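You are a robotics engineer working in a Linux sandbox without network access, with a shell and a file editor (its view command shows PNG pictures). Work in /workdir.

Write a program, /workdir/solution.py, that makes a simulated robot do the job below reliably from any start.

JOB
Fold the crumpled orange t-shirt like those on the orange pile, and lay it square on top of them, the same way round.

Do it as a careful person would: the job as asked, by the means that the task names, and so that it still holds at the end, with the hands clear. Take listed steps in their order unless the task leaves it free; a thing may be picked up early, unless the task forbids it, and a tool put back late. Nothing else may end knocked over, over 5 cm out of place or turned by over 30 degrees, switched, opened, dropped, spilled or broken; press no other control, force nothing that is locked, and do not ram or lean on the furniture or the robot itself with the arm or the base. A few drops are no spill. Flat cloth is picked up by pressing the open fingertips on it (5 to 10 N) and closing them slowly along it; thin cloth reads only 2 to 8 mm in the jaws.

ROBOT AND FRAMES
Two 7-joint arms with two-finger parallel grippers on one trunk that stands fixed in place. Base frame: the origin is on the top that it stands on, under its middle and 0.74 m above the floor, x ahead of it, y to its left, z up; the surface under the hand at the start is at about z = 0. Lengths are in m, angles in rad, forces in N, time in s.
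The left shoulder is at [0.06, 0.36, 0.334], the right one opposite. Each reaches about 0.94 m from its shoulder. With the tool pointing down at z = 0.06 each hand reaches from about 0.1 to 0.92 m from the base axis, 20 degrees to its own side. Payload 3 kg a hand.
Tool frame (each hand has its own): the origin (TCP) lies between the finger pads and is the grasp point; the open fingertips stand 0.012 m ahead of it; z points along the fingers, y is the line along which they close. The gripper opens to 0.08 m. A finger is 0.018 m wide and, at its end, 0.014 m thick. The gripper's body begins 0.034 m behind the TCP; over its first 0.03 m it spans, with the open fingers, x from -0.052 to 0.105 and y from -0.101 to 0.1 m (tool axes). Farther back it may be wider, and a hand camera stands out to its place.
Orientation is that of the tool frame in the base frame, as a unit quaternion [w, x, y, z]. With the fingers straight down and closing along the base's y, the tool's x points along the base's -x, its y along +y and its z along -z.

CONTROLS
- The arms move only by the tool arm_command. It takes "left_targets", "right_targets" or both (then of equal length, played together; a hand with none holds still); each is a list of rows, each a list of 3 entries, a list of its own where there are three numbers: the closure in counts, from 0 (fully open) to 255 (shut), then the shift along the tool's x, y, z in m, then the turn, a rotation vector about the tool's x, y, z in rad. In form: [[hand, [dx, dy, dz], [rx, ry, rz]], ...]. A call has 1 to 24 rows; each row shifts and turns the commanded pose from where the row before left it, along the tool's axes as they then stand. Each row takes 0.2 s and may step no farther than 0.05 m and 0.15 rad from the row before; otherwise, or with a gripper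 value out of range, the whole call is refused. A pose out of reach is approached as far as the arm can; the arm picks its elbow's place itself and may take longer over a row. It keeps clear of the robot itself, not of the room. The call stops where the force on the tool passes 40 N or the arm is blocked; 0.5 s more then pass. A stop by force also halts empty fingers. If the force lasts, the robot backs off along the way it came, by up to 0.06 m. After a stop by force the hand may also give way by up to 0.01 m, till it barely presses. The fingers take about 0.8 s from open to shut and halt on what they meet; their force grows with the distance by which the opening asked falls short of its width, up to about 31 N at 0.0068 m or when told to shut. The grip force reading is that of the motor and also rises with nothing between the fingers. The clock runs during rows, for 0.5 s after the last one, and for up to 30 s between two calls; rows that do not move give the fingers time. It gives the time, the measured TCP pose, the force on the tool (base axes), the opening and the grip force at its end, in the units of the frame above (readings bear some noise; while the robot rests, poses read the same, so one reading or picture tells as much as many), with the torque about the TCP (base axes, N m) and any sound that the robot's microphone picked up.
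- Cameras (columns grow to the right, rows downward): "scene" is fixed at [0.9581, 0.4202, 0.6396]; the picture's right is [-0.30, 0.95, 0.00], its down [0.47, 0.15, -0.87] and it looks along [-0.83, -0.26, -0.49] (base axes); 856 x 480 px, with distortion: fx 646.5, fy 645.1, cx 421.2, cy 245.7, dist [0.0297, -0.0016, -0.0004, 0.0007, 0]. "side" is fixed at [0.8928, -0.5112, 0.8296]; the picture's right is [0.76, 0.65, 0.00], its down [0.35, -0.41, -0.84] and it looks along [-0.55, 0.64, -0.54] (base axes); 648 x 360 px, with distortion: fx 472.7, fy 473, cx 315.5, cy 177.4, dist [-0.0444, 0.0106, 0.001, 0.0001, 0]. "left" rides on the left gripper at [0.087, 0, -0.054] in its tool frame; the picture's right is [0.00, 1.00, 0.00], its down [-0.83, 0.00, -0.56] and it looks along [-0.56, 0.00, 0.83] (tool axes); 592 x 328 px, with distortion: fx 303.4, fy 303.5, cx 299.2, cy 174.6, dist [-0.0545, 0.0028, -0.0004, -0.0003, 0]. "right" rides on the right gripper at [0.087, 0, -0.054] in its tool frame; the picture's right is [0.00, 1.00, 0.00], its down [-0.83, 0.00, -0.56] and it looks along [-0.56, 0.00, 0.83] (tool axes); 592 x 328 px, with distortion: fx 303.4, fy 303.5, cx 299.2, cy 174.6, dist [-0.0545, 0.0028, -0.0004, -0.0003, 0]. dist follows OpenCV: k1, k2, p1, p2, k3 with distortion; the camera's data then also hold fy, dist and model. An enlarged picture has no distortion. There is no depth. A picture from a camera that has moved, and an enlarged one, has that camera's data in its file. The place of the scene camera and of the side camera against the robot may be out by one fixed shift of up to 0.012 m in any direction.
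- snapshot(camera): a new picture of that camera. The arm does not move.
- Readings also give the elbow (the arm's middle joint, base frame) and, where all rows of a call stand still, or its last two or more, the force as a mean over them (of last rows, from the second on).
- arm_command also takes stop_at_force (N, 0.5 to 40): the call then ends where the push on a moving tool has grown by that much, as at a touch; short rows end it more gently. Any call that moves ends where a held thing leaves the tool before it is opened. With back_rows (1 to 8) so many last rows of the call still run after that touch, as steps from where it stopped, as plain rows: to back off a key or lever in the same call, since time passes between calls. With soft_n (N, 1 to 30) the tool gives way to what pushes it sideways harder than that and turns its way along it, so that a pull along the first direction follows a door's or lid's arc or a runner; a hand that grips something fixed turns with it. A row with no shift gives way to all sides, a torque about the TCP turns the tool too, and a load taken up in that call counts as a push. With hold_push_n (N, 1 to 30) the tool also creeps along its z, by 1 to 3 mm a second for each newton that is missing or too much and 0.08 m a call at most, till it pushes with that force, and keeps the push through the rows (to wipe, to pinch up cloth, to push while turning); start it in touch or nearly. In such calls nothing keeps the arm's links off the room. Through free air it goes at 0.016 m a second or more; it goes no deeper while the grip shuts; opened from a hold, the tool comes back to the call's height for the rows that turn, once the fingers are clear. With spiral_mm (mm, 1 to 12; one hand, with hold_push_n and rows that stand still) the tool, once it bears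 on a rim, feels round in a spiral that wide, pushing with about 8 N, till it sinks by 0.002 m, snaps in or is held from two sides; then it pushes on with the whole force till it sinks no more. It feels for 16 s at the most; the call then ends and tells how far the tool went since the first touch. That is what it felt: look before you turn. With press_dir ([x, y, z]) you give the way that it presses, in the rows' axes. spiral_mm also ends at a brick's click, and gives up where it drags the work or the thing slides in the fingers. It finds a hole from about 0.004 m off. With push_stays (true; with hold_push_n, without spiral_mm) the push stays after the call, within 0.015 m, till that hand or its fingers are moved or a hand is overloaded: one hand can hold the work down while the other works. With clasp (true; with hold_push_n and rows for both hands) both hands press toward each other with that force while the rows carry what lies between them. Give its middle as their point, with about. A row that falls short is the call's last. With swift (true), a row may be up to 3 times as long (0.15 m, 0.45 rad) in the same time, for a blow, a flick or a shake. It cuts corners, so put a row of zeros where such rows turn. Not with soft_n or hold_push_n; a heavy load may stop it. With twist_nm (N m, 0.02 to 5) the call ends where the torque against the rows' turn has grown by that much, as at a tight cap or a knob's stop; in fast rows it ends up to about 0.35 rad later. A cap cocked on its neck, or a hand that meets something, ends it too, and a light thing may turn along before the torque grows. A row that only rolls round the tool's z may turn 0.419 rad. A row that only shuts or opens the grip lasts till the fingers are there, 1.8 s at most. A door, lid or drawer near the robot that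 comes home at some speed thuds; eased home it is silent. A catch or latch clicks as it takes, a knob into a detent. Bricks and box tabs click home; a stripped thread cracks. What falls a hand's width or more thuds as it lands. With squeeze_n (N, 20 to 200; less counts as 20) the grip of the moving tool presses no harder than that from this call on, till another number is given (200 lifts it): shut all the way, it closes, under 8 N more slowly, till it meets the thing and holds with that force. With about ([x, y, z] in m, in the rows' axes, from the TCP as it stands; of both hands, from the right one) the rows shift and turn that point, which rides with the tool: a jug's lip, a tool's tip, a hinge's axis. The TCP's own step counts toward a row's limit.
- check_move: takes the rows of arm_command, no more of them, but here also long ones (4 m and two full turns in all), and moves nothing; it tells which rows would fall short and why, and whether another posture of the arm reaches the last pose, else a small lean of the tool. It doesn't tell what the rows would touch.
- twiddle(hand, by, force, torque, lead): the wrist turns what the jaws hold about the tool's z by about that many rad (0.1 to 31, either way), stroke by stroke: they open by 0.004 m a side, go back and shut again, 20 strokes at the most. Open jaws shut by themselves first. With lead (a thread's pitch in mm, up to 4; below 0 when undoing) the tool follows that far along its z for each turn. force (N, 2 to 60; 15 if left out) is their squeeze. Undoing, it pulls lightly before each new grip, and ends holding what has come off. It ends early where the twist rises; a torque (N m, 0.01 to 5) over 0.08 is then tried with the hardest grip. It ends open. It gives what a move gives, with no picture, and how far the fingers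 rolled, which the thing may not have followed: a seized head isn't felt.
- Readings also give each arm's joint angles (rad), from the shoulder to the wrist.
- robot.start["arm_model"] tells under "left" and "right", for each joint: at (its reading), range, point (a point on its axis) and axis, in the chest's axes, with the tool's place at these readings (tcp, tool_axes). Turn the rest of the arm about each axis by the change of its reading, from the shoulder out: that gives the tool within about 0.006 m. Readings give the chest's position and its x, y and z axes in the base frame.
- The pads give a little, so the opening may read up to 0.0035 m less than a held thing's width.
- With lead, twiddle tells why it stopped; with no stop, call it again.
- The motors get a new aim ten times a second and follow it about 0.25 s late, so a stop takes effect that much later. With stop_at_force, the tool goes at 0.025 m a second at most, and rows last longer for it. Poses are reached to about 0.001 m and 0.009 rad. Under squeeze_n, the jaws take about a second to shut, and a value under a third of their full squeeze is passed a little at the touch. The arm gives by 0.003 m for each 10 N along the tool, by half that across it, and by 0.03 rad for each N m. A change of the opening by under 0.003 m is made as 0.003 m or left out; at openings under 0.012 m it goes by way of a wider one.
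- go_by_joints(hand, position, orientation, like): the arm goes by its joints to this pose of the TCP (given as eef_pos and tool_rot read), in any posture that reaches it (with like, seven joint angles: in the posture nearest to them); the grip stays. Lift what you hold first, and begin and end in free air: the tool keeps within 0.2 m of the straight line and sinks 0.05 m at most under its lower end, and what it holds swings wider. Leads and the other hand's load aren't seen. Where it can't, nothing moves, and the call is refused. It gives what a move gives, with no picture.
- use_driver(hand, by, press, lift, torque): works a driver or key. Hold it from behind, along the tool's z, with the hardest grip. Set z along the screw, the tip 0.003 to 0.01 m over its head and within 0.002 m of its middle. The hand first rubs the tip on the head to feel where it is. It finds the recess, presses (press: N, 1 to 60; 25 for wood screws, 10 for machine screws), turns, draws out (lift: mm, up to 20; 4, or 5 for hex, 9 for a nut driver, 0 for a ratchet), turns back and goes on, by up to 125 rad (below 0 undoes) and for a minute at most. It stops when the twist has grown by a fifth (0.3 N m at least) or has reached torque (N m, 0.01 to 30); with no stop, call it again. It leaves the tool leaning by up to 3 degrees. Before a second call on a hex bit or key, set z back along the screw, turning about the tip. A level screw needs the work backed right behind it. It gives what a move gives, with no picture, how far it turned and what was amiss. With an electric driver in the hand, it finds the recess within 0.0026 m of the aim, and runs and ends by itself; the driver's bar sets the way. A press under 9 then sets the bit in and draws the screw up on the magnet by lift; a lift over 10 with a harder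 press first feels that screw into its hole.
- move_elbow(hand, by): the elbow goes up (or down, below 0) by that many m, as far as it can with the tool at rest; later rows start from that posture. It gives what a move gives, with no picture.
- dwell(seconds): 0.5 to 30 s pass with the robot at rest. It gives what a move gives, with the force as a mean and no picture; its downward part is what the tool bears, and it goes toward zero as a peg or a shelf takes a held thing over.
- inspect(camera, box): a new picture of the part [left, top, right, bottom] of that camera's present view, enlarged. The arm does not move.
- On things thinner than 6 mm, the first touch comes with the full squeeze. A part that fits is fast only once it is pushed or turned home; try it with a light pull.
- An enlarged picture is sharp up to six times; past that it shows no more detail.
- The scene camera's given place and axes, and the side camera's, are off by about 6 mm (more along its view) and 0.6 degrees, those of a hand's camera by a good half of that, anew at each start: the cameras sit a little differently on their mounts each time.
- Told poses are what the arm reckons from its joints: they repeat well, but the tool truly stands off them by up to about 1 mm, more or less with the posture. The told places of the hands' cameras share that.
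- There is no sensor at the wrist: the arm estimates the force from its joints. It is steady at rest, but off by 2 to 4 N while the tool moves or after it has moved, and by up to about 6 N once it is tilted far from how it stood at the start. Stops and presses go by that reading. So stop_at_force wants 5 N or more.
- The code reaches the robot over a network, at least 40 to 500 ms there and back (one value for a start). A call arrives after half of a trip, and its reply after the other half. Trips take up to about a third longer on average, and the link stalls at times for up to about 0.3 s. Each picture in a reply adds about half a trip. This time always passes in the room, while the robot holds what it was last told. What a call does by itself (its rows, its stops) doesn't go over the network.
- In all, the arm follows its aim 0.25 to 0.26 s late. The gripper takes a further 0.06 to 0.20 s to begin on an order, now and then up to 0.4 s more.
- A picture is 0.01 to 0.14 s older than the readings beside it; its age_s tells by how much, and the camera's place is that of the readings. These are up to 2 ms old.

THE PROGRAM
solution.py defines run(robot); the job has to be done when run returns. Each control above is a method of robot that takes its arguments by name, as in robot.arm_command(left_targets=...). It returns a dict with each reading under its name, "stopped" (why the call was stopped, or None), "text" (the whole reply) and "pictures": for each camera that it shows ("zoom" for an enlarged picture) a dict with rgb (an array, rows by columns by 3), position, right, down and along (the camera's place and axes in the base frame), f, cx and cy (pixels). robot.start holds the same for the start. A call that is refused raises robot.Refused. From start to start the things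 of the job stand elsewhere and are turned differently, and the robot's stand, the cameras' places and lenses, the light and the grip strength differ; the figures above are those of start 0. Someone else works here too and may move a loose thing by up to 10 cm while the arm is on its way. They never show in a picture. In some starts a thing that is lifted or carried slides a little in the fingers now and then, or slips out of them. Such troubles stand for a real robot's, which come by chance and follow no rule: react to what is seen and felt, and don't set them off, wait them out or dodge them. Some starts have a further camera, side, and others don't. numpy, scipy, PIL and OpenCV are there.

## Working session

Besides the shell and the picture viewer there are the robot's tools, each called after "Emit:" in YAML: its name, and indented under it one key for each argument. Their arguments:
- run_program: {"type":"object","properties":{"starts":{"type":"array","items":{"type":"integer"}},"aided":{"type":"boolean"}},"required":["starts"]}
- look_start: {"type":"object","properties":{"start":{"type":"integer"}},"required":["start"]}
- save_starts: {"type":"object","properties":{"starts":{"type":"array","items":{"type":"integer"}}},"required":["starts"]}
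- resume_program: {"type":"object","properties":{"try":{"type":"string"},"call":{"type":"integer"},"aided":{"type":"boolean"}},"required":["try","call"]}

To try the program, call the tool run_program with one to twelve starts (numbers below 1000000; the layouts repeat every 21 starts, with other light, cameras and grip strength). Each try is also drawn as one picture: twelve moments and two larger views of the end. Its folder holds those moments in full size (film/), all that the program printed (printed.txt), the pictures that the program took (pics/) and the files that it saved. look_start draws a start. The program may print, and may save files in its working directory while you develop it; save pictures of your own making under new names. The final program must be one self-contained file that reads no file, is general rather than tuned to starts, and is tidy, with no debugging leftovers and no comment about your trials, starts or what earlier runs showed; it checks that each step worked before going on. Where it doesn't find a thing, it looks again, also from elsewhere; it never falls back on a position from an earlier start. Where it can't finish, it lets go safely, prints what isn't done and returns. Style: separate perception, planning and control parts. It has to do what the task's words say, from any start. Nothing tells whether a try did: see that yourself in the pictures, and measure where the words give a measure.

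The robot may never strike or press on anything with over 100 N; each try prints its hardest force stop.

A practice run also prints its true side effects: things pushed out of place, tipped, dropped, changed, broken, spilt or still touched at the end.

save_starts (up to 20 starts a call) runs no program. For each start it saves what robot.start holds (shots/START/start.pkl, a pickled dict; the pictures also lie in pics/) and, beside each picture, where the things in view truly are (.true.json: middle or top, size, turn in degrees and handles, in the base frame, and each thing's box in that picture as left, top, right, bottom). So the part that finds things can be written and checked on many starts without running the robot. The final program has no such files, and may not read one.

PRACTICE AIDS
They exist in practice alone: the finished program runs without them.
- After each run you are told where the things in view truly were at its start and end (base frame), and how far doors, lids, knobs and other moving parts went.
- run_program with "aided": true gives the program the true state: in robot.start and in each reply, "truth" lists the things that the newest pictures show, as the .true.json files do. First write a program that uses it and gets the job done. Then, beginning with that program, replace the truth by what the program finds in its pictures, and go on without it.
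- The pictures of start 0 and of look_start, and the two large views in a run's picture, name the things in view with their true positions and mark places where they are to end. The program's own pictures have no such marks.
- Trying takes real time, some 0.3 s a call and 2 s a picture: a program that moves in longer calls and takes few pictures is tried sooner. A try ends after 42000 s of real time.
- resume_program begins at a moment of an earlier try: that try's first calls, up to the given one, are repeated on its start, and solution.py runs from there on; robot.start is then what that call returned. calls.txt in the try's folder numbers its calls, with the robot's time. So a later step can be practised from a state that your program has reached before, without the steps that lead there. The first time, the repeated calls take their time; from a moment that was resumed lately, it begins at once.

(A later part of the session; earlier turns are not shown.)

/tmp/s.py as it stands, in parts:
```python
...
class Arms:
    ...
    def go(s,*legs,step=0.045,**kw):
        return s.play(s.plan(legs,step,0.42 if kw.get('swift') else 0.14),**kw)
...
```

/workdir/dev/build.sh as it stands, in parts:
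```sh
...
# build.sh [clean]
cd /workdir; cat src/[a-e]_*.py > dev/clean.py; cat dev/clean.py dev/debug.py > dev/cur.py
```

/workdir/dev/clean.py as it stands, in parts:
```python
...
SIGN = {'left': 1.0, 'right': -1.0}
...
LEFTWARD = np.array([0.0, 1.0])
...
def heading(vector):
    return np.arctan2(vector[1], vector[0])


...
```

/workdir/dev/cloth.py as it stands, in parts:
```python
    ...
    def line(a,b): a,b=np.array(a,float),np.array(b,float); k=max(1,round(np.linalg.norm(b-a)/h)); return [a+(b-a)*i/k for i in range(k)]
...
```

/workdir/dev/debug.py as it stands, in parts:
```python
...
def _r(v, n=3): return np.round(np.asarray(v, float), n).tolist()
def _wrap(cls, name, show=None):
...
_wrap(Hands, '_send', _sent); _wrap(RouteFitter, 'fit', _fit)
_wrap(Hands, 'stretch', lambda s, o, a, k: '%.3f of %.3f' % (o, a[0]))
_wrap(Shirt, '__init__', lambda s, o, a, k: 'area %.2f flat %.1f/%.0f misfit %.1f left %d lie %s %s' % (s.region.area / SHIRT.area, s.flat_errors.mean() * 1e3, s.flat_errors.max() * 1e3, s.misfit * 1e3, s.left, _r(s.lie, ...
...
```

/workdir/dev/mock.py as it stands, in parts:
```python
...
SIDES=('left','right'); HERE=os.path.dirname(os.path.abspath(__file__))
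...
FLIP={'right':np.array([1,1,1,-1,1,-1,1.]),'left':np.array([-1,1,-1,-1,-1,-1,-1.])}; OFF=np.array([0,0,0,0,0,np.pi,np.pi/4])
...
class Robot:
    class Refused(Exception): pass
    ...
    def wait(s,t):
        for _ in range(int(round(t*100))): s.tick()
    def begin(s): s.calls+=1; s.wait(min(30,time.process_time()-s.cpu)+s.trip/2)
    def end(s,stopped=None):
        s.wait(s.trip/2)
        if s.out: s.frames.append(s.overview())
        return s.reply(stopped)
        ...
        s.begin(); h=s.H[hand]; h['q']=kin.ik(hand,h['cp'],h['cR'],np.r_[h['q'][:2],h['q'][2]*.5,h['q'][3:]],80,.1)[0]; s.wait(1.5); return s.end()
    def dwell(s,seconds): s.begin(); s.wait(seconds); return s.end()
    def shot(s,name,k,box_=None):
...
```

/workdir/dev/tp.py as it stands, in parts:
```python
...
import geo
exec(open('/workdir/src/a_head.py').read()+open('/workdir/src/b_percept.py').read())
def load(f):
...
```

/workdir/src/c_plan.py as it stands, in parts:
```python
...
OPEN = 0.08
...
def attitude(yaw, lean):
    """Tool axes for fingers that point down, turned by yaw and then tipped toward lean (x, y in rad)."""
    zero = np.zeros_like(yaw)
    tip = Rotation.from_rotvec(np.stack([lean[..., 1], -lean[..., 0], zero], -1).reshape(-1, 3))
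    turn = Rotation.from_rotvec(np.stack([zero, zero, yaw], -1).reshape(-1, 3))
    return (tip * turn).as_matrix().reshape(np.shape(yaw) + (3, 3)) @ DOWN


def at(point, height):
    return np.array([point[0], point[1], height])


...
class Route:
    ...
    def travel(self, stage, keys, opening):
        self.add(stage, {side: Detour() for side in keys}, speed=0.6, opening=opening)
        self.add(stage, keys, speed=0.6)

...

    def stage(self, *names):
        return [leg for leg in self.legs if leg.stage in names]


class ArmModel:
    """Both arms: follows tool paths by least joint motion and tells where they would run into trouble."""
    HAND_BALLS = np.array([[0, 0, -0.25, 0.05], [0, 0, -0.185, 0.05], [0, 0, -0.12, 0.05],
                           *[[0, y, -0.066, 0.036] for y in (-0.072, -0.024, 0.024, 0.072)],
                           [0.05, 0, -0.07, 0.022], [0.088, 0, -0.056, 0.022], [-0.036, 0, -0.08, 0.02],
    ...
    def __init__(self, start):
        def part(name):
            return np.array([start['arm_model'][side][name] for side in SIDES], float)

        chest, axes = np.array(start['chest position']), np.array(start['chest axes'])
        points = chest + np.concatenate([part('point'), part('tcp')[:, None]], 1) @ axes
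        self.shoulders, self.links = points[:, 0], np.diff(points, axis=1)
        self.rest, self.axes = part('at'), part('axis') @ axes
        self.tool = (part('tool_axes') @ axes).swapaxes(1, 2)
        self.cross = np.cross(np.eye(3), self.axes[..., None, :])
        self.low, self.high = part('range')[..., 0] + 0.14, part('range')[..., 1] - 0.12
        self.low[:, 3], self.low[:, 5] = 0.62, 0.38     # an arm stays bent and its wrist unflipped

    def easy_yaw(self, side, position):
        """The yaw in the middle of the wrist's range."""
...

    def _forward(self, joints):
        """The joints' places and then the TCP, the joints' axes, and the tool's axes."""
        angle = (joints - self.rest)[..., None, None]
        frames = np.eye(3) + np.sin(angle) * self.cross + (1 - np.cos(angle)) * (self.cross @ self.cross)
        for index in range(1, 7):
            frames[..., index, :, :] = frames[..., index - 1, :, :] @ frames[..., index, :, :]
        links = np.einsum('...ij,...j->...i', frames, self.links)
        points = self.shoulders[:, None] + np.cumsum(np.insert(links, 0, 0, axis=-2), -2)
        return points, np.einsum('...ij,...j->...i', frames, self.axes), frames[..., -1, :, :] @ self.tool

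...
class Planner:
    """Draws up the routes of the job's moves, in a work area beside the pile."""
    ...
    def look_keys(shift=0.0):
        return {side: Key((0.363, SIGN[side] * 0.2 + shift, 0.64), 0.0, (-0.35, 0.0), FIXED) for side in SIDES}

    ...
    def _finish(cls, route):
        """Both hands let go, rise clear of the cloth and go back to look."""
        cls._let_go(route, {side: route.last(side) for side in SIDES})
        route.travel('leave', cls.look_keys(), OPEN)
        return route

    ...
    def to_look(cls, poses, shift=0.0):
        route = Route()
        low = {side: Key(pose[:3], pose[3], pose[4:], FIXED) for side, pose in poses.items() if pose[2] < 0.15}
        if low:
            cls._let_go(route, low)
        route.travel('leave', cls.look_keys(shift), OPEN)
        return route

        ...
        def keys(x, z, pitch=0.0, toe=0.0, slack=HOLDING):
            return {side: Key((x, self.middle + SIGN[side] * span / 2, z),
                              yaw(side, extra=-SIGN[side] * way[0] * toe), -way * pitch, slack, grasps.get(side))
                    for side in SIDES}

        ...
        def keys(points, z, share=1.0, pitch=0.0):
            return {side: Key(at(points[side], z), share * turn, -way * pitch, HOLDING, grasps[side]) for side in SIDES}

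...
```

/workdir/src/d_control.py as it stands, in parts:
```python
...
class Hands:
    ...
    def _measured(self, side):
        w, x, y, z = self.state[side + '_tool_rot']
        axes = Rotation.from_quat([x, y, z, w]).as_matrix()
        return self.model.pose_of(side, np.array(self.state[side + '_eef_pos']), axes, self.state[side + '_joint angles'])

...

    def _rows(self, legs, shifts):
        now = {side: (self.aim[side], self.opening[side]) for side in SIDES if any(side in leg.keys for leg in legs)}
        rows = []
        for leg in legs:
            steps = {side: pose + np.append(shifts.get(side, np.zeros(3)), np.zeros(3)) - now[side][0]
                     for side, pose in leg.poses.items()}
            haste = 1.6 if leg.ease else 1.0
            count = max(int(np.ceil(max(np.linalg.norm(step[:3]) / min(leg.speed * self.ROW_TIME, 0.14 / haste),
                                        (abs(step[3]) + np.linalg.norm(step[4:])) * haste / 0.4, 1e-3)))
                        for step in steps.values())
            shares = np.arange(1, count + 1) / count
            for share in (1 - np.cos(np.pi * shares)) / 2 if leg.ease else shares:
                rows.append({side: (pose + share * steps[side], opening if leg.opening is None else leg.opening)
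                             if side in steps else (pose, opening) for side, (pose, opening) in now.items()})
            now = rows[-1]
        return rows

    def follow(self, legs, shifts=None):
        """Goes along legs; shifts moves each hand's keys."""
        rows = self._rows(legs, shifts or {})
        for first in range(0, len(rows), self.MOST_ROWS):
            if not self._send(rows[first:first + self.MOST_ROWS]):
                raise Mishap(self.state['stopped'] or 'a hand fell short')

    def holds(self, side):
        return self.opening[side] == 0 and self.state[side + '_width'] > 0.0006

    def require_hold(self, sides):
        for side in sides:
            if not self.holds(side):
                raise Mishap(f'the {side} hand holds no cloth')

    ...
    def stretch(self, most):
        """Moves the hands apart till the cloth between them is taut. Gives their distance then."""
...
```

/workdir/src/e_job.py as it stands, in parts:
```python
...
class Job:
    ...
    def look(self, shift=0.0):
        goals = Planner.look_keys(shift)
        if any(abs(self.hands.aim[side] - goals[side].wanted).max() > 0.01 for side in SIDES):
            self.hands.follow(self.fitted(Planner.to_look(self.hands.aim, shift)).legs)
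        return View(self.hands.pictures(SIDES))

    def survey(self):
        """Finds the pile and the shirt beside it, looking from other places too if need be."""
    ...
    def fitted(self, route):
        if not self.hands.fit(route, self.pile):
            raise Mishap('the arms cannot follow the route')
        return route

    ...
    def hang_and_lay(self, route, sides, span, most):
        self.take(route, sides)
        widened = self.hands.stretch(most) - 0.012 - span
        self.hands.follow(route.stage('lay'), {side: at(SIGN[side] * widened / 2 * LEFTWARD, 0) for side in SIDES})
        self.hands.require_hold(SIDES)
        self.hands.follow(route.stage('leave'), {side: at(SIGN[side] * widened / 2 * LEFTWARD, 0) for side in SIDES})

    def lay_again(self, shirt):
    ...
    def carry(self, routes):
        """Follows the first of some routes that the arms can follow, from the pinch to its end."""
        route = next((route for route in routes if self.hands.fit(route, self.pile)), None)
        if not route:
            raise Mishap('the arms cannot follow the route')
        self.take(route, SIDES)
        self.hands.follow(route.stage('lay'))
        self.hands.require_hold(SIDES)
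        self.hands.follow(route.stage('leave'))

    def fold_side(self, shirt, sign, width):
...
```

View /workdir/start0/pics/000_scene.png

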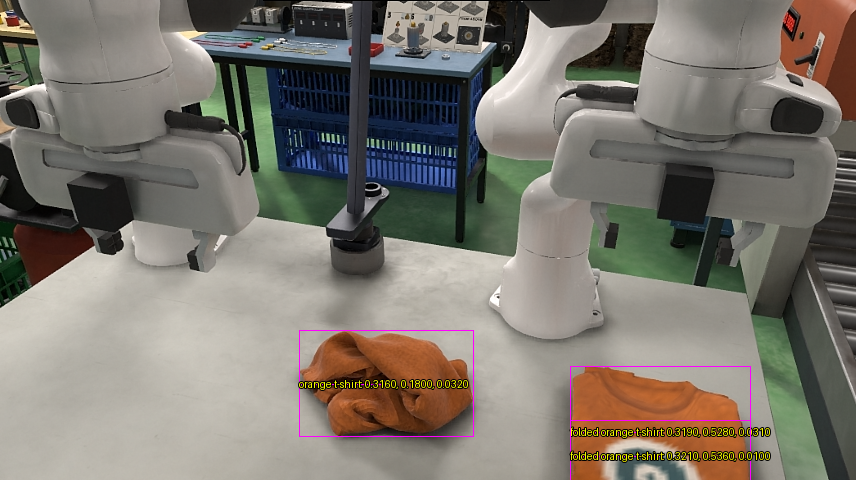

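```bash
cd /workdir; cat solution.py; cat dev/kin.py; cat runs/006_start0/calls.txt | head -70; ls runs/006_start0
```

```text
import numpy as np, cv2, time, pickle
from scipy.spatial.transform import Rotation as Rot, Slerp
SIDES=('left','right')
DOWN=np.diag([-1.,1.,-1.])
def tool(yaw=0.,pitch=0.,roll=0.):
    """fingers down; pitch>0 tips the fingers back towards the robot; roll>0 tips them to +y; degrees"""
    return (Rot.from_euler('z',yaw,degrees=True)*Rot.from_euler('x',roll,degrees=True)*Rot.from_euler('y',pitch,degrees=True)).as_matrix()@DOWN
class Arms:
    def __init__(s,robot):
        s.robot=robot; s.state=robot.start
        s.grip={k:(0 if s.state[k+'_width']>0.04 else 255) for k in SIDES}
    def pos(s,k): return np.array(s.state[k+'_eef_pos'])
    def rot(s,k):
        q=s.state[k+'_tool_rot']; return Rot.from_quat([q[1],q[2],q[3],q[0]]).as_matrix()
    def play(s,paths,**kw):
        n=len(next(iter(paths.values())))
        for i in range(0,n,24):
            args={}
            for k,path in paths.items():
                p,R=s.pos(k),s.rot(k); rows=[]
                lim=2.98 if kw.get('swift') else 0.995
                for q,Q,g in path[i:i+24]:
                    d=R.T@(np.asarray(q)-p); w=Rot.from_matrix(R.T@Q).as_rotvec()
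                    d*=min(1,0.05*lim/max(np.linalg.norm(d),1e-9)); w*=min(1,0.15*lim/max(np.linalg.norm(w),1e-9))
                    rows.append([int(g),[float(v) for v in d],[float(v) for v in w]])
                    p=p+R@d; R=R@Rot.from_rotvec(w).as_matrix(); s.grip[k]=g
                args[k+'_targets']=rows
            s.state=s.robot.arm_command(**args,**kw)
            if s.state['stopped']:
                print('stopped:',s.state['stopped']); break
        return s.state
    def plan(s,legs,step=0.045,turn=0.14):
        """legs: list of dict side->(pos,R,grip) (None keeps); 'n': least rows; 'step'"""
        sides=[k for k in SIDES if any(k in l for l in legs)]
        cur={k:(s.pos(k),s.rot(k),s.grip[k]) for k in sides}; paths={k:[] for k in sides}
        for l in legs:
            goal={}; n=l.get('n',1)
            for k in sides:
                t=tuple(l.get(k,()))+(None,)*3
                goal[k]=tuple(c if v is None else v for c,v in zip(cur[k],t))
                n=max(n,int(np.ceil(np.linalg.norm(goal[k][0]-cur[k][0])/l.get('step',step))),int(np.ceil(Rot.from_matrix(cur[k][1].T@goal[k][1]).magnitude()/turn)))
            for k in sides:
                p,R,g=cur[k]; q,Q,h=goal[k]; w=Rot.from_matrix(R.T@Q).as_rotvec(); q=np.asarray(q,float)
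                for i in range(1,n+1):
                    f=i/n; paths[k].append((p+(q-p)*f,R@Rot.from_rotvec(w*f).as_matrix(),int(round(g+(h-g)*f))))
                cur[k]=(q,Q,h)
        return paths
    def go(s,*legs,step=0.045,**kw):
        return s.play(s.plan(legs,step,0.42 if kw.get('swift') else 0.14),**kw)
    def show(s,tag=''):
        st=s.state
        print(tag,'t=%.1f'%st['clock'],*[f"{k[0]}: p={st[k+'_eef_pos']} F={st[k+'_wrist_force']} w={st[k+'_width']} gf={st[k+'_gripper_force']}" for k in SIDES],list(st.get('pictures',{})))
        for t in st.get('truth',[]) if isinstance(st.get('truth',[]),list) else st['truth'].get('things',[]):
            if t['name']=='orange t-shirt': print('    ',{k:v for k,v in t.items() if k not in('name','box')})
def V(*a): return np.array(a,float)
import json
LOG=open('log.txt','w',buffering=1); DATA=[]
BASE={'left':V(0.06,0.36),'right':V(0.06,-0.36)}
def lean(yaw,az,tilt):
    """tool with the given yaw, fingers tipped by tilt towards the azimuth az"""
    a=np.radians(az); return Rot.from_rotvec(np.radians(tilt)*V(np.sin(a),-np.cos(a),0)).as_matrix()@tool(yaw)
def rows_of(A,paths):
    args={}
    for k,path in paths.items():
        p,R=A.pos(k),A.rot(k); rows=[]
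        for q,Q,g in path:
            rows.append([int(g),[float(v) for v in R.T@(q-p)],[float(v) for v in Rot.from_matrix(R.T@Q).as_rotvec()]]); p,R=q,Q
        args[k+'_targets']=rows
    return args
def run(robot):
    A=Arms(robot); rs=np.random.RandomState(int(robot.start['right_eef_pos'][0]*1e4)); U=rs.uniform; t0=time.time()
    home=dict(left=(V(0.45,0.27,0.33),tool(0),0),right=(V(0.45,-0.27,0.33),tool(0),0))
    def back():
        for _ in range(3):
            A.go(home,step=0.12,swift=True)
            if all(np.linalg.norm(A.pos(k)-home[k][0])<0.005 for k in SIDES): return
            print('NOT HOME',A.pos('left'),A.pos('right'),A.state['text'][-600:],file=LOG)
    back()
    for trial in range(60):
        if time.time()-t0>840: break
        kind='abac'[trial%4]; legs=[]
        if kind=='a':
            c=V(U(.27,.55),U(-.25,.15)); phi=U(-100,100); d=U(.1,.27); z=U(.14,.17); e=V(-np.sin(np.radians(phi)),np.cos(np.radians(phi))); goal={}; pre={}
            for k,s in zip(SIDES,(1,-1)):
                yaw=phi-90*s*rs.choice([1,1,1,0])+U(-25,25); mid=-40*s; yaw=(yaw-mid+90)%180-90+mid if abs(yaw-mid)>110 else yaw
                R=lean(yaw,phi+90-s*90+90+U(-40,40)+180*0,0)
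                az=np.degrees(np.arctan2(-s*e[1],-s*e[0]))+U(-40,40); R=lean(yaw,az,rs.choice([0,15,30]))
                goal[k]=(np.r_[c+s*e*d/2,z],R,0); pre[k]=(np.r_[c+s*e*.17+V(0,.05*s),z+.05],R,0)
            legs=[{**pre,'step':0.12},{**goal,'step':0.04}]
        elif kind=='b':
            az=U(-10,100); r=U(.12,.3); e=V(np.cos(np.radians(az)),np.sin(np.radians(az))); z=rs.choice([0.03,0.03,0.28]); tilt=rs.choice([0,0,20,40]); yaw=az+rs.choice([0,0,90,-90,45,-45])
            if yaw>135: yaw-=180
            R=lean(yaw,az+180,tilt); z=max(z,0.03+0.1*np.sin(np.radians(tilt))*0.7)
            legs=[{'right':(np.r_[BASE['right']+e*.3,max(z,.14)],R,0),'step':0.12},{'right':(np.r_[BASE['right']+e*.3,z],R,0),'step':0.06},{'right':(np.r_[BASE['right']+e*r,z],R,0),'step':0.04}]
        else:
            px,py=[(.32,.53),(.37,.48),(.37,.58),(.37,.38),(.32,.38),(.32,.48),(.32,.33),(.27,.53)][rs.randint(8)]; x,z=[(px-.09,.27),(px+.11,.14)][rs.randint(2)]
            far=py>.45; RL=lean(-90+U(-20,20),U(180,230),U(20,50)); RR=lean(90+U(-30,20),U(60,100) if far else U(100,160),U(30,55))
            legs=[dict(left=(V(.46,py+.1,.3),RL,0),right=(V(.42,py-.2,.3),RR,0),step=0.12),dict(left=(V(x,py+.095,z),RL,0),right=(V(x,py-.095,z),RR,0),step=0.04)]
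        paths=A.plan(legs,0.1,0.4); rec=dict(kind=kind,paths=paths,q0={k:A.state[k+'_joint angles'] for k in SIDES})
        t=time.time()
        try: r=robot.check_move(**rows_of(A,paths)); rec['check']={k:v for k,v in r.items() if k!='pictures'}
        except robot.Refused as e: rec['check']={'text':'REFUSED '+str(e)}
        rec['check_real']=time.time()-t; c0=A.state['clock']
        A.play(paths,swift=True); rec['state']={k:v for k,v in A.state.items() if k!='pictures'}; rec['dt']=A.state['clock']-c0; DATA.append(rec)
        print('=====',trial,kind,len(next(iter(paths.values()))),'rows dt %.1f'%rec['dt'],{k:(paths[k][-1][0].round(3).tolist(),A.pos(k).round(3).tolist()) for k in paths},'\nCHECK',rec['check'],'\nTEXT',A.state['text'] if trial<8 else [l for l in A.state['text'].split('\n') if not l.startswith(('left_','right_','chest','clock'))],file=LOG)
        if kind=='b': A.go({'right':(np.r_[BASE['right']+e*.3,max(z,.15)],)},step=0.1,swift=True)
        back(); pickle.dump(DATA,open('data.pkl','wb'))
    print('trials',len(DATA))
import numpy as np
from scipy.spatial.transform import Rotation as Rot
A=[0,0,0,0.0825,-0.0825,0,0.088]; D=[0.334,0,0.316,0,0.384,0,0.207]; AL=np.array([0,-1,1,1,-1,1,1])*np.pi/2
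LO=np.array([-2.862,-1.728,-2.862,-3.037,-2.862,0.0175,-2.862]); HI=np.array([2.862,1.728,2.862,-0.105,2.862,3.7175,2.862])
BASE={'left':np.array([0.06,0.36,0]),'right':np.array([0.06,-0.36,0])}
CA,SA=np.cos(AL),np.sin(AL)
END=Rot.from_euler('z',-np.pi/4+np.pi).as_matrix()
def fk(side,q):
    R=np.eye(3);p=BASE[side].copy();P=np.empty((7,3));Z=np.empty((7,3))
    c,s=np.cos(q),np.sin(q)
    for i in range(7):
        p=p+R@np.array([A[i],-SA[i]*D[i],CA[i]*D[i]])
        R=R@np.array([[c[i],-s[i],0],[s[i]*CA[i],c[i]*CA[i],-SA[i]],[s[i]*SA[i],c[i]*SA[i],CA[i]]])
        P[i]=p;Z[i]=R[:,2]
    return p,R@END,P,Z
def logR(M):
    v=np.array([M[2,1]-M[1,2],M[0,2]-M[2,0],M[1,0]-M[0,1]])/2; s=np.linalg.norm(v); c=(np.trace(M)-1)/2
    if s<1e-6: return v if c>0 else Rot.from_matrix(M).as_rotvec()
    return v/s*np.arctan2(s,c)
Q0=np.array([0,-0.2,0,-2.2,0,2.0,0.785])
def ik(side,pos,R,q=None,iters=60,null=0.02):
    if q is None:
        q=Q0.copy(); d=pos-BASE[side]; q[0]=np.arctan2(d[1],d[0])
    q=q.copy()
    for it in range(iters):
        p,Rq,P,Z=fk(side,q); e=np.r_[pos-p,0.3*logR(R@Rq.T)]
        if it and np.abs(e).max()<3e-4: break
        J=np.vstack([np.cross(Z,p-P).T,0.3*Z.T])
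        W=np.ones(7)
        for _ in range(2):
            Jw=J*W; G=W[:,None]*Jw.T@np.linalg.inv(Jw@Jw.T+2e-4*np.eye(6))
            n=np.linalg.norm(e); g=np.zeros(7); g[2]=-q[2]*null; g[4]=-q[4]*null*0.3
            g+=0.3*(np.maximum(0,LO+0.25-q)-np.maximum(0,q-HI+0.25))
            dq=G@(e*min(1,0.08/max(n,1e-9))); dq+=(g-G@(J@g))*W
            hit=((q+dq<LO)|(q+dq>HI))&(W>0.5)
            if not hit.any(): break
            W[hit]=1e-3
        q=np.clip(q+dq*min(1,0.4/max(np.abs(dq).max(),1e-9)),LO,HI)
    p,Rq,P,Z=fk(side,q)
    return q,np.linalg.norm(pos-p),np.linalg.norm(logR(R@Rq.T))
def capsules(side,q):
    p,R,P,Z=fk(side,q); T=lambda *v:p+R@np.array(v)
    b=BASE[side]
    return [(b+[-0.02,0,0.0],b+[0,0,0.14],0.085),(b+[0,0,0.14],P[0],0.065),(P[0]-0.06*Z[1],P[0]+0.06*Z[1],0.065),(P[0],P[2],0.062),(P[3]-0.055*Z[3],P[3]+0.055*Z[3],0.06),
            (P[3]+0.0825*np.cross(Z[4],Z[3])*0,P[4],0.058),(P[4]-0.0*Z[5],P[4]+0.07*Z[5],0.055),(P[4],T(0,0,-0.207),0.05),(T(0,0,-0.25),T(0,0,-0.11),0.05),
            (T(0,-0.072,-0.066),T(0,0.072,-0.066),0.034),(T(0.03,0,-0.075),T(0.09,0,-0.056),0.02),(T(-0.04,0,-0.06),T(-0.04,0,-0.125),0.018)]
def segdist(a,b,c,d):
    u,v,w=b-a,d-c,a-c; uu,uv,vv,uw,vw=(u*u).sum(-1),(u*v).sum(-1),(v*v).sum(-1),(u*w).sum(-1),(v*w).sum(-1)
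    s=np.clip((uv*vw-vv*uw)/(uu*vv-uv*uv+1e-12),0,1); t=np.clip((uv*s+vw)/(vv+1e-12),0,1); s=np.clip((uv*t-uw)/(uu+1e-12),0,1)
    return np.linalg.norm(w+s[...,None]*u-t[...,None]*v,axis=-1)
POLE=[(np.array([0,0,0.]),np.array([0,0,0.1]),0.055),(np.array([0,0,0.1]),np.array([-0.12,0,0.9]),0.025)]
def gap(C1,C2):
    a,b,r=map(np.array,zip(*C1)); c,d,s=map(np.array,zip(*C2))
    G=segdist(a[:,None],b[:,None],c[None],d[None])-r[:,None]-s[None]
    i=np.unravel_index(G.argmin(),G.shape); return G[i],(int(i[0]),int(i[1]))
def clearance(ql,qr):
    L,R=capsules('left',ql),capsules('right',qr)
    return min([gap(L,R)+('LR',),gap(L[6:],L[:3]+POLE)+('Lself',),gap(R[6:],R[:3]+POLE)+('Rself',)],key=lambda t:t[0])
1 2.2 s arm_command
2 2.5 s check_move
3 6.1 s arm_command
4 7.8 s arm_command
5 8.1 s check_move
6 10.1 s arm_command
7 11.1 s arm_command
8 12.6 s arm_command
9 12.9 s check_move
10 15.7 s arm_command
11 17.8 s arm_command
12 18.8 s arm_command
13 19.0 s check_move
14 22.2 s arm_command
15 24.6 s arm_command
16 24.8 s check_move
17 27.8 s arm_command
18 31.4 s arm_command
19 31.7 s check_move
20 35.3 s arm_command
21 36.5 s arm_command
22 37.9 s arm_command
23 38.2 s check_move
24 40.8 s arm_command
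25 41.7 s arm_command
26 42.6 s arm_command
27 43.4 s arm_command
28 43.6 s check_move
29 44.6 s arm_command
30 45.5 s arm_command
31 46.3 s arm_command
32 47.2 s arm_command
33 47.5 s check_move
34 48.4 s arm_command
35 49.3 s arm_command
36 50.1 s arm_command
37 51.0 s arm_command
38 51.3 s check_move
39 52.3 s arm_command
40 53.3 s arm_command
41 54.1 s arm_command
42 55.0 s arm_command
43 55.9 s arm_command
44 56.1 s check_move
45 57.1 s arm_command
46 57.9 s arm_command
47 58.8 s arm_command
48 59.7 s arm_command
49 60.0 s check_move
50 61.1 s arm_command
51 61.9 s arm_command
52 62.7 s arm_command
53 63.5 s arm_command
54 63.8 s check_move
55 64.6 s arm_command
56 65.5 s arm_command
57 66.4 s arm_command
58 67.2 s arm_command
59 67.5 s check_move
60 68.5 s arm_command
61 69.5 s arm_command
62 70.3 s arm_command
63 71.1 s arm_command
64 71.9 s arm_command
65 72.2 s check_move
66 73.1 s arm_command
67 74.0 s arm_command
68 74.8 s arm_command
69 75.6 s arm_command
70 75.9 s check_move
calls.txt
data.pkl
film
film.png
log.txt
pics
printed.txt
solution.py
```

```bash
cd /workdir; python3 - <<'EOF'
import re
def sub(f,a,b,n=1):
    s=open(f).read(); assert a in s,(f,a); open(f,'w').write(s.replace(a,b) if n==0 else s.replace(a,b,n))
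C='src/c_plan.py';D='src/d_control.py';E='src/e_job.py';B='src/b_percept.py'
sub(C,"route.travel('leave', cls.look_keys(), OPEN)","route.travel('return', cls.look_keys(), OPEN)")
sub(C,"route.travel('leave', cls.look_keys(shift), OPEN)","route.travel('return', cls.look_keys(shift), OPEN)")
sub(C,"        self.low[:, 3], self.low[:, 5] = 0.62, 0.38     # an arm stays bent and its wrist unflipped\n",
"        self.low[:, 3], self.low[:, 5] = 0.62, 0.38     # an arm stays bent and its wrist unflipped\n        self.low[:, 6], self.high[:, 6] = self.low[:, 6] + 0.15, self.high[:, 6] - 0.15\n")
sub(C,'''    def _forward(self, joints):''','''    def plain_posture(self, side, position, joints):
        """Joint angles like the given ones, but with the elbow straight above the arm's line."""
        bearing = -SIGN[side] * heading(position - self.shoulders[SIDES.index(side)])
        return [bearing, joints[1], 0.0, joints[3], 0.0, joints[5], bearing]

    def _forward(self, joints):''')
sub(D,'''    def _rows(self, legs, shifts):
        now = {side: (self.aim[side], self.opening[side]) for side in SIDES if any(side in leg.keys for leg in legs)}
        rows = []
        for leg in legs:
            steps = {side: pose + np.append(shifts.get(side, np.zeros(3)), np.zeros(3)) - now[side][0]
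                     for side, pose in leg.poses.items()}
''','''    def _rows(self, legs):
        now = {side: (self.aim[side], self.opening[side]) for side in SIDES if any(side in leg.keys for leg in legs)}
        rows = []
        for leg in legs:
            steps = {side: pose - now[side][0] for side, pose in leg.poses.items()}
''')
sub(D,'''    def follow(self, legs, shifts=None):
        """Goes along legs; shifts moves each hand's keys."""
        rows = self._rows(legs, shifts or {})
''','''    def follow(self, legs):
        rows = self._rows(legs)
''')
sub(D,'''    def holds(self, side):''','''    def settle(self, side, pose):
        """Takes an empty hand to a pose in free air, in a plain posture: elbows drift round in time."""
        joints = self.state[side + '_joint angles']
        if abs(joints[2]) < 0.3 and abs(self.aim[side] - pose).max() < 0.01:
            return
        x, y, z, w = Rotation.from_matrix(attitude(pose[3], pose[4:])).as_quat().tolist()
        try:
            self.state = self.robot.go_by_joints(hand=side, position=pose[:3].tolist(), orientation=[w, x, y, z],
                                                 like=self.model.plain_posture(side, pose[:3], joints))
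        except self.robot.Refused:
            return
        self.aim[side] = self._measured(side)

    def holds(self, side):''')
sub(C,'''    def stage(self, *names):
        return [leg for leg in self.legs if leg.stage in names]
''','''    def stage(self, *names):
        return [leg for leg in self.legs if leg.stage in names]

    def widen(self, by):
        """Moves the hands apart while they lay the cloth down and let go."""
        for leg in self.stage('lay', 'leave'):
            leg.poses = {side: pose + [0, SIGN[side] * by / 2, 0, 0, 0, 0] for side, pose in leg.poses.items()}
''')
sub(E,'''        widened = self.hands.stretch(most) - 0.012 - span
        self.hands.follow(route.stage('lay'), {side: at(SIGN[side] * widened / 2 * LEFTWARD, 0) for side in SIDES})
        self.hands.require_hold(SIDES)
        self.hands.follow(route.stage('leave'), {side: at(SIGN[side] * widened / 2 * LEFTWARD, 0) for side in SIDES})
''','''        route.widen(self.hands.stretch(most) - 0.012 - span)
        self.lay(route)

    def lay(self, route):
        self.hands.follow(route.stage('lay'))
        self.hands.require_hold(SIDES)
        self.hands.follow(route.stage('leave', 'return'))
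''')
sub(E,'''        self.hands.follow(route.stage('lay'))
        self.hands.require_hold(SIDES)
        self.hands.follow(route.stage('leave'))
''','''        self.lay(route)
''')
sub(E,'''            self.hands.follow(self.fitted(Planner.to_look(self.hands.aim, shift)).legs)
''','''            self.hands.follow(self.fitted(Planner.to_look(self.hands.aim, shift)).legs)
        for side in SIDES:
            self.hands.settle(side, goals[side].wanted)
''')
sub('dev/mock.py',"    def dwell(s,seconds)","""    def go_by_joints(s,hand,position,orientation,like=None):
        json.dumps([position,orientation,like]); s.begin(); h=s.H[hand]; R=Rot.from_quat(np.roll(orientation,-1)).as_matrix(); p=np.array(position)
        q,e,er=kin.ik(hand,p,R,np.array(like)*FLIP[hand]+OFF,80,0)
        if e>.003: raise s.Refused('no posture')
        h['q']=q; h['cp'],h['cR'],h['ap'],h['aR']=p.copy(),R.copy(),p.copy(),R.copy(); s.wait(1.5); return s.end()
    def dwell(s,seconds)""")
sub('dev/debug.py',"_wrap(Hands, 'stretch'","_wrap(Hands, 'settle', lambda s, o, a, k: '%s t=%.1f q=%s p=%s' % (a[0], s.state['clock'], _r(s.state[a[0] + '_joint angles'], 1), _r(s.aim[a[0]])))\n_wrap(Hands, 'stretch'")
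EOF
dev/build.sh; time python3 dev/runlocal.py 1 -k "dict(flat=(0.485,0,-1.57,False))"; cat local/1/log.txt | cut -c1-260 | head -120; cat local/1/warn.txt | head
```

```text
Still running in the background as job /tmp/bash_jobs.1000/c865b1a25c1f (pid 4192).
```

```bash
cd /workdir; cat local/1/printed.txt; cat local/1/log.txt | cut -c1-260 | head -90
```

```text
Trying again: a hand fell short
Trying again: a hand fell short
Trying again: the left hand holds no cloth
Trying again: the shirt is not to be seen beside its pile
Trying again: the shirt is not to be seen beside its pile
Trying again: the shirt is not to be seen beside its pile
Trying again: the shirt is not to be seen beside its pile
>> survey t=0.0
   fit ok cost 0.0 n=12 T=6 worst [0.0, 0.0, 0.0, 0.0, 0.0, 0.0] at leg 0.3 cpu 0.1
   _send 4 rows t=1.5 real=0 ok {}
        l p=[0.365, 0.201, 0.637] F=[1.1, -1.3, 0.4] w=0.0800 q=[0.1, -0.3, 0.2, 1.5, 0.2, 2.2, 0.4]
        r p=[0.364, -0.199, 0.638] F=[1.0, 0.1, -2.8] w=0.0800 q=[0.5, -0.3, -0.1, 1.5, 0.1, 2.2, 0.5] cpu 0.2
   settle left t=1.5 q=[0.1, -0.3, 0.2, 1.5, 0.2, 2.2, 0.4] p=[0.363, 0.2, 0.64, 0.0, -0.35, 0.0] cpu 0.0
   settle right t=1.5 q=[0.5, -0.3, -0.1, 1.5, 0.1, 2.2, 0.5] p=[0.363, -0.2, 0.64, 0.0, -0.35, 0.0] cpu 0.0
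   survey pile [0.372, 0.477] 0.0 [0.232, 0.206] print [0.431, 0.479] cpu 1.1
   __init__ area 0.96 flat 3.6/19 misfit 3.6 left -1 lie [0.24, -0.01, 4.71, 0.0, 1.0, 0.03, 0.0, 0.0] [('h', 1, [0.242, -0.172], True), ('h', -1, [0.24, 0.16], True), ('s', 1, [0.588, -0.266], True), ('s', -1, [0.586, 0.256], True)] cpu 0.2
>> fold t=1.5
>> fold_side t=1.5
   fit ok cost 1.4 n=72 T=24 worst [0.4, 0.0, 0.1, 0.0, 0.0, 0.0, 0.0, 0.0] at leg 8.0 cpu 0.3
   _send 11 rows t=5.5 real=2 ok {}
        l p=[0.258, -0.156, 0.022] F=[1.5, 0.2, -0.2] w=0.0499 q=[0.8, 0.6, 0.4, 2.1, -0.6, 0.5, -0.7]
        r p=[0.584, -0.244, 0.022] F=[1.9, -0.1, -1.5] w=0.0499 q=[0.4, 0.6, -0.2, 2.2, 0.1, 0.4, -1.6] cpu 0.4
   _send 5 rows t=7.6 real=3 ok {'hold_push_n': 7}
        l p=[0.258, -0.156, 0.013] F=[1.4, -1.0, -1.3] w=0.0052 q=[0.8, 0.7, 0.4, 2.1, -0.7, 0.5, -0.7]
        r p=[0.584, -0.245, 0.013] F=[-0.2, 0.5, -0.5] w=0.0056 q=[0.4, 0.6, -0.2, 2.2, 0.1, 0.4, -1.6] cpu 0.6
   _send 4 rows t=8.9 real=3 ok {}
        l p=[0.258, -0.13, 0.051] F=[0.4, -0.6, -0.2] w=0.0052 q=[0.5, 0.6, 0.6, 2.3, -0.7, 0.4, -1.3]
        r p=[0.584, -0.158, 0.118] F=[0.8, 1.5, -2.3] w=0.0056 q=[0.6, 0.4, -0.3, 2.1, -0.0, 0.7, -1.3] cpu 0.4
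   _send 6 rows t=10.7 real=4 ok {}
        l p=[0.258, -0.078, 0.029] F=[1.5, 0.1, -0.2] w=0.0052 q=[0.2, 0.6, 0.7, 2.4, -1.0, 0.4, -2.1]
        r p=[0.584, 0.01, 0.03] F=[-0.2, 0.1, -1.2] w=0.0056 q=[0.8, 0.8, -0.2, 1.6, -0.1, 0.9, -1.0] cpu 0.6
   _send 15 rows t=12.0 real=4 SHORT None {}
        l p=[0.258, -0.078, 0.068] F=[1.0, 0.0, 0.1] w=0.0351 q=[0.0, 0.6, 0.9, 2.4, -1.0, 0.5, -2.1]
        r p=[0.584, 0.01, 0.068] F=[0.0, 0.9, -1.4] w=0.0351 q=[0.8, 0.8, -0.2, 1.6, -0.1, 1.0, -1.0] cpu 0.5
>> survey t=12.0
   fit ok cost 1.0 n=18 T=11 worst [0.0, 0.0, 1.0, 0.0, 0.0, 0.0, 0.0, 0.0] at leg 2.0 cpu 0.1
   _send 15 rows t=15.6 real=5 ok {}
        l p=[0.363, 0.198, 0.64] F=[-0.6, 0.1, -0.5] w=0.0800 q=[-1.9, 0.4, 2.5, 1.5, 0.0, 2.2, 0.7]
        r p=[0.364, -0.2, 0.64] F=[2.0, -0.3, -1.6] w=0.0800 q=[0.8, -0.3, -0.3, 1.5, 0.1, 2.2, 0.6] cpu 0.5
   settle left t=17.1 q=[0.4, -0.3, -0.0, 1.5, 0.2, 2.2, 0.5] p=[0.363, 0.2, 0.64, 0.0, -0.35, 0.0] cpu 0.1
   settle right t=17.1 q=[0.8, -0.3, -0.3, 1.5, 0.1, 2.2, 0.6] p=[0.363, -0.2, 0.64, 0.0, -0.35, 0.0] cpu 0.0
   survey pile [0.371, 0.477] -0.0 [0.234, 0.206] print [0.431, 0.479] cpu 1.2
   __init__ area 0.69 flat 33.4/130 misfit 2.5 left 0 lie [0.26, -0.21, 4.81, 0.01, -0.09, 0.01, 0.01, 0.13] [('h', 1, [0.238, 0.15], True), ('h', -1, [0.238, -0.028], False), ('s', 1, [0.59, 0.244], True), ('s', -1, [0.66, 0.142], False)] cpu 0.7
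>> lay_again t=17.1
   spread {'left': [0.584, 0.223], 'right': [0.255, 0.136]} (0.27999999999999997, 0.42, False) cpu 0.0
   fit ok cost 0.5 n=72 T=38 worst [0.1, 0.0, 0.0, 0.0, 0.0, 0.0, 0.0, 0.0] at leg 4.0 cpu 0.5
   _send 9 rows t=21.4 real=7 ok {}
        l p=[0.584, 0.223, 0.022] F=[0.3, 0.2, -0.5] w=0.0499 q=[0.4, 0.6, -0.1, 2.2, 0.2, 0.4, -1.8]
        r p=[0.255, 0.136, 0.023] F=[1.1, 0.8, -2.4] w=0.0499 q=[1.1, 0.6, 0.1, 2.2, -0.1, 0.4, 1.8] cpu 0.5
   _send 5 rows t=23.4 real=8 ok {'hold_push_n': 7}
        l p=[0.584, 0.223, 0.013] F=[0.3, 0.1, -0.4] w=0.0056 q=[0.4, 0.6, -0.1, 2.2, 0.3, 0.4, -1.8]
        r p=[0.255, 0.136, 0.013] F=[1.3, -0.7, -2.2] w=0.0056 q=[1.1, 0.6, 0.1, 2.2, -0.1, 0.4, 1.8] cpu 0.7
   _send 9 rows t=25.8 real=9 ok {}
        l p=[0.301, 0.14, 0.485] F=[1.7, -0.6, 0.2] w=0.0056 q=[0.7, -0.7, 0.0, 2.3, 0.0, 1.5, -0.9]
        r p=[0.3, -0.138, 0.485] F=[-0.9, 1.3, -0.6] w=0.0056 q=[1.0, -0.7, -0.2, 2.3, -0.1, 1.5, -0.9] cpu 0.9
   _send 1 rows t=28.0 real=9 ok {'stop_at_force': 5}
        l p=[0.3, 0.18, 0.486] F=[2.1, -1.3, -0.1] w=0.0056 q=[0.7, -0.8, -0.0, 2.4, -0.0, 1.6, -0.9]
        r p=[0.3, -0.18, 0.487] F=[1.7, 2.0, -1.9] w=0.0056 q=[1.0, -0.8, -0.2, 2.4, -0.2, 1.6, -0.9] cpu 0.7
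   stretch 0.360 of 0.360 cpu 0.7
   _send 17 rows t=31.9 real=11 ok {}
        l p=[0.659, 0.174, 0.017] F=[0.9, -1.0, 0.3] w=0.0056 q=[0.4, 0.8, -0.1, 1.6, 0.2, 0.9, -1.8]
        r p=[0.66, -0.174, 0.018] F=[-0.9, 1.4, -1.1] w=0.0056 q=[0.6, 0.9, -0.4, 1.6, 0.5, 1.0, -2.2] cpu 1.4
   _send 9 rows t=34.6 real=11 ok {}
        l p=[0.364, 0.2, 0.634] F=[-0.2, 0.8, -1.3] w=0.0800 q=[0.5, -0.3, -0.1, 1.6, 0.1, 2.2, 0.5]
        r p=[0.364, -0.199, 0.634] F=[2.3, 2.1, -2.0] w=0.0800 q=[1.0, -0.3, -0.4, 1.6, 0.1, 2.2, 0.6] cpu 0.5
>> survey t=34.6
   settle left t=34.6 q=[0.5, -0.3, -0.1, 1.6, 0.1, 2.2, 0.5] p=[0.363, 0.2, 0.64, 0.0, -0.35, 0.0] cpu 0.0
   settle right t=36.2 q=[0.5, -0.3, -0.1, 1.5, 0.1, 2.2, 0.5] p=[0.363, -0.2, 0.64, 0.0, -0.35, -0.0] cpu 0.1
   survey pile [0.37, 0.477] 0.0 [0.232, 0.206] print [0.431, 0.479] cpu 0.7
   __init__ area 0.88 flat 12.7/62 misfit 8.9 left 1 lie [0.55, -0.23, 0.24, -0.33, 0.1, -0.0, 0.01, 0.07] [('h', 1, [0.586, -0.214], False), ('h', -1, [0.408, -0.22], False), ('s', 1, [0.692, 0.174], True), ('s', -1, [0.242, 0.022], False)] cpu 0.8
>> lay_again t=36.2
>> untangle t=36.2
   fit ok cost 1.3 n=27 T=28 worst [0.3, 0.3, 0.0, 0.0, 0.0, 0.0, 0.0, 0.0] at leg 5.0 cpu 0.3
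   _send 11 rows t=40.7 real=14 ok {}
        l p=[0.4, 0.38, 0.576] F=[-0.4, -0.7, -0.2] w=0.0800 q=[0.4, -0.5, -0.5, 1.8, 0.2, 2.0, 0.0]
        r p=[0.556, -0.194, 0.022] F=[1.1, 0.7, -1.9] w=0.0800 q=[0.4, 0.5, -0.0, 2.3, -0.1, 0.4, 1.8] cpu 0.4
   _send 5 rows t=43.0 real=14 ok {'hold_push_n': 7}
        r p=[0.556, -0.194, 0.013] F=[1.3, 1.6, -1.2] w=0.0076 q=[0.4, 0.6, -0.0, 2.3, -0.1, 0.3, 1.8] cpu 0.7
   _send 11 rows t=45.8 real=15 ok {}
        r p=[0.42, 0.099, 0.616] F=[0.9, 0.4, -1.8] w=0.0076 q=[0.7, 0.2, 0.3, 1.1, -0.2, 1.8, 1.8] cpu 0.9
   _send 15 rows t=49.7 real=17 ok {}
        r p=[0.42, -0.442, 0.174] F=[3.0, -1.2, -0.9] w=0.0351 q=[0.1, -0.2, -0.5, 2.7, 0.2, 0.7, 1.0] cpu 1.4
   fit ok cost 0.1 n=21 T=27 worst [0.0, 0.0, 0.0, 0.0, 0.0, 0.0, 0.0, 0.0] at leg 7.2 cpu 0.1
   _send 13 rows t=53.2 real=18 ok {}
        l p=[0.4, 0.38, 0.576] F=[1.0, -0.2, 0.5] w=0.0800 q=[0.4, -0.5, -0.5, 1.8, 0.2, 2.0, 0.0]
        r p=[0.441, -0.008, 0.019] F=[1.5, -0.1, -1.9] w=0.0499 q=[0.8, 0.5, -0.0, 2.3, -0.0, 0.4, -0.6] cpu 0.8
   _send 5 rows t=55.2 real=19 ok {'hold_push_n': 7}
        r p=[0.441, -0.008, 0.013] F=[0.6, -0.5, -0.1] w=0.0060 q=[0.8, 0.6, -0.0, 2.3, -0.0, 0.4, -0.6] cpu 0.8
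   _send 9 rows t=57.6 real=20 ok {}
        r p=[0.42, 0.1, 0.615] F=[0.7, 1.2, -1.4] w=0.0060 q=[0.9, 0.2, 0.1, 1.1, -0.0, 1.8, -0.7] cpu 1.1
   _send 9 rows t=59.9 real=21 ok {}
        r p=[0.42, -0.298, 0.198] F=[0.5, 0.5, -1.5] w=0.0060 q=[0.5, -0.3, -0.4, 2.8, -0.2, 0.7, -1.2] cpu 0.9
   spread {'left': [0.487, -0.052]} (0.3875754068395401, 0.27, False) cpu 0.0
   fit ok cost 0.0 n=60 T=50 worst [0.0, 0.0, 0.0, 0.0, 0.0, 0.0, 0.0, 0.0] at leg 9.0 cpu 0.5
   _send 9 rows t=63.0 real=22 ok {}
        l p=[0.486, -0.052, 0.018] F=[0.8, -0.7, -0.6] w=0.0499 q=[0.8, 0.7, -0.1, 2.0, 0.1, 0.5, -0.8] cpu 1.1
   _send 5 rows t=65.1 real=23 ok {'hold_push_n': 7}
```

```bash
cd /workdir; tail -n 30 local/1/log.txt | cut -c1-260; ls local/1; ps aux | grep runlocal | head -3
```

```text
   fit ok cost 0.0 n=12 T=2 worst [0.0, 0.0, 0.0, 0.0, 0.0, 0.0, 0.0, 0.0] at leg 1.0 cpu 0.0
   _send 2 rows t=258.1 real=482 ok {}
        l p=[0.363, 0.198, 0.64] F=[0.6, 0.1, -0.7] w=0.0800 q=[0.6, -0.3, -0.2, 1.5, 0.1, 2.2, 0.5]
        r p=[0.363, -0.202, 0.64] F=[2.3, -0.1, -1.1] w=0.0800 q=[0.2, -0.3, 0.2, 1.5, 0.2, 2.2, 0.4] cpu 11.7
   settle left t=258.1 q=[0.6, -0.3, -0.2, 1.5, 0.1, 2.2, 0.5] p=[0.363, 0.2, 0.64, 0.0, -0.35, 0.0] cpu 0.0
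   settle right t=258.1 q=[0.2, -0.3, 0.2, 1.5, 0.2, 2.2, 0.4] p=[0.363, -0.2, 0.64, 0.0, -0.35, 0.0] cpu 0.0
   fit ok cost 0.0 n=12 T=2 worst [0.0, 0.0, 0.0, 0.0, 0.0, 0.0, 0.0, 0.0] at leg 1.0 cpu 0.0
   _send 2 rows t=259.7 real=496 ok {}
        l p=[0.363, 0.318, 0.64] F=[-0.4, -0.9, 0.6] w=0.0800 q=[0.6, -0.4, -0.3, 1.6, -0.0, 2.3, 0.3]
        r p=[0.363, -0.082, 0.64] F=[2.8, 0.8, -0.6] w=0.0800 q=[0.3, -0.1, 0.3, 1.4, 0.3, 2.2, 0.7] cpu 12.0
   settle left t=261.2 q=[0.1, -0.4, -0.0, 1.6, 0.0, 2.3, 0.1] p=[0.363, 0.32, 0.64, 0.0, -0.35, 0.0] cpu 15.5
   settle right t=262.8 q=[0.7, -0.1, -0.1, 1.4, 0.2, 2.2, 0.7] p=[0.363, -0.08, 0.64, -0.0, -0.35, 0.0] cpu 14.3
   fit ok cost 0.0 n=12 T=4 worst [0.0, 0.0, 0.0, 0.0, 0.0, 0.0, 0.0, 0.0] at leg 0.5 cpu 0.1
   _send 3 rows t=264.5 real=543 ok {}
        l p=[0.363, 0.083, 0.64] F=[0.4, 0.9, 0.1] w=0.0800 q=[0.3, -0.1, 0.3, 1.4, 0.3, 2.2, 0.7]
        r p=[0.363, -0.317, 0.64] F=[0.3, -1.1, -0.2] w=0.0800 q=[0.6, -0.4, -0.3, 1.6, -0.0, 2.3, 0.3] cpu 16.0
   settle left t=266.1 q=[0.7, -0.1, -0.1, 1.4, 0.2, 2.2, 0.7] p=[0.363, 0.08, 0.64, 0.0, -0.35, 0.0] cpu 13.1
   settle right t=267.7 q=[0.1, -0.4, -0.0, 1.6, 0.0, 2.3, 0.1] p=[0.363, -0.32, 0.64, -0.0, -0.35, 0.0] cpu 13.3
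>> survey t=267.7
   fit ok cost 0.0 n=12 T=2 worst [0.0, 0.0, 0.0, 0.0, 0.0, 0.0, 0.0, 0.0] at leg 1.0 cpu 0.0
   _send 2 rows t=269.2 real=582 ok {}
        l p=[0.363, 0.198, 0.64] F=[-0.3, -1.0, 0.4] w=0.0800 q=[0.6, -0.3, -0.2, 1.5, 0.1, 2.2, 0.5]
        r p=[0.363, -0.202, 0.64] F=[0.4, 0.4, -2.8] w=0.0800 q=[0.2, -0.3, 0.2, 1.5, 0.2, 2.2, 0.4] cpu 10.9
   settle left t=269.2 q=[0.6, -0.3, -0.2, 1.5, 0.1, 2.2, 0.5] p=[0.363, 0.2, 0.64, 0.0, -0.35, 0.0] cpu 0.0
   settle right t=269.2 q=[0.2, -0.3, 0.2, 1.5, 0.2, 2.2, 0.4] p=[0.363, -0.2, 0.64, 0.0, -0.35, 0.0] cpu 0.0
   fit ok cost 0.0 n=12 T=2 worst [0.0, 0.0, 0.0, 0.0, 0.0, 0.0, 0.0, 0.0] at leg 1.0 cpu 0.0
   _send 2 rows t=270.7 real=596 ok {}
        l p=[0.363, 0.318, 0.64] F=[1.4, -0.5, 0.4] w=0.0800 q=[0.6, -0.4, -0.3, 1.6, -0.0, 2.3, 0.3]
        r p=[0.363, -0.082, 0.64] F=[1.5, 0.0, -1.5] w=0.0800 q=[0.3, -0.1, 0.3, 1.4, 0.3, 2.2, 0.7] cpu 11.4
   settle left t=272.2 q=[0.1, -0.4, -0.0, 1.6, 0.0, 2.3, 0.1] p=[0.363, 0.32, 0.64, 0.0, -0.35, 0.0] cpu 13.1
log.txt
pics
printed.txt
agent     4332  0.0  0.0   4320  2684 ?        S    21:32   0:00 grep runlocal
```

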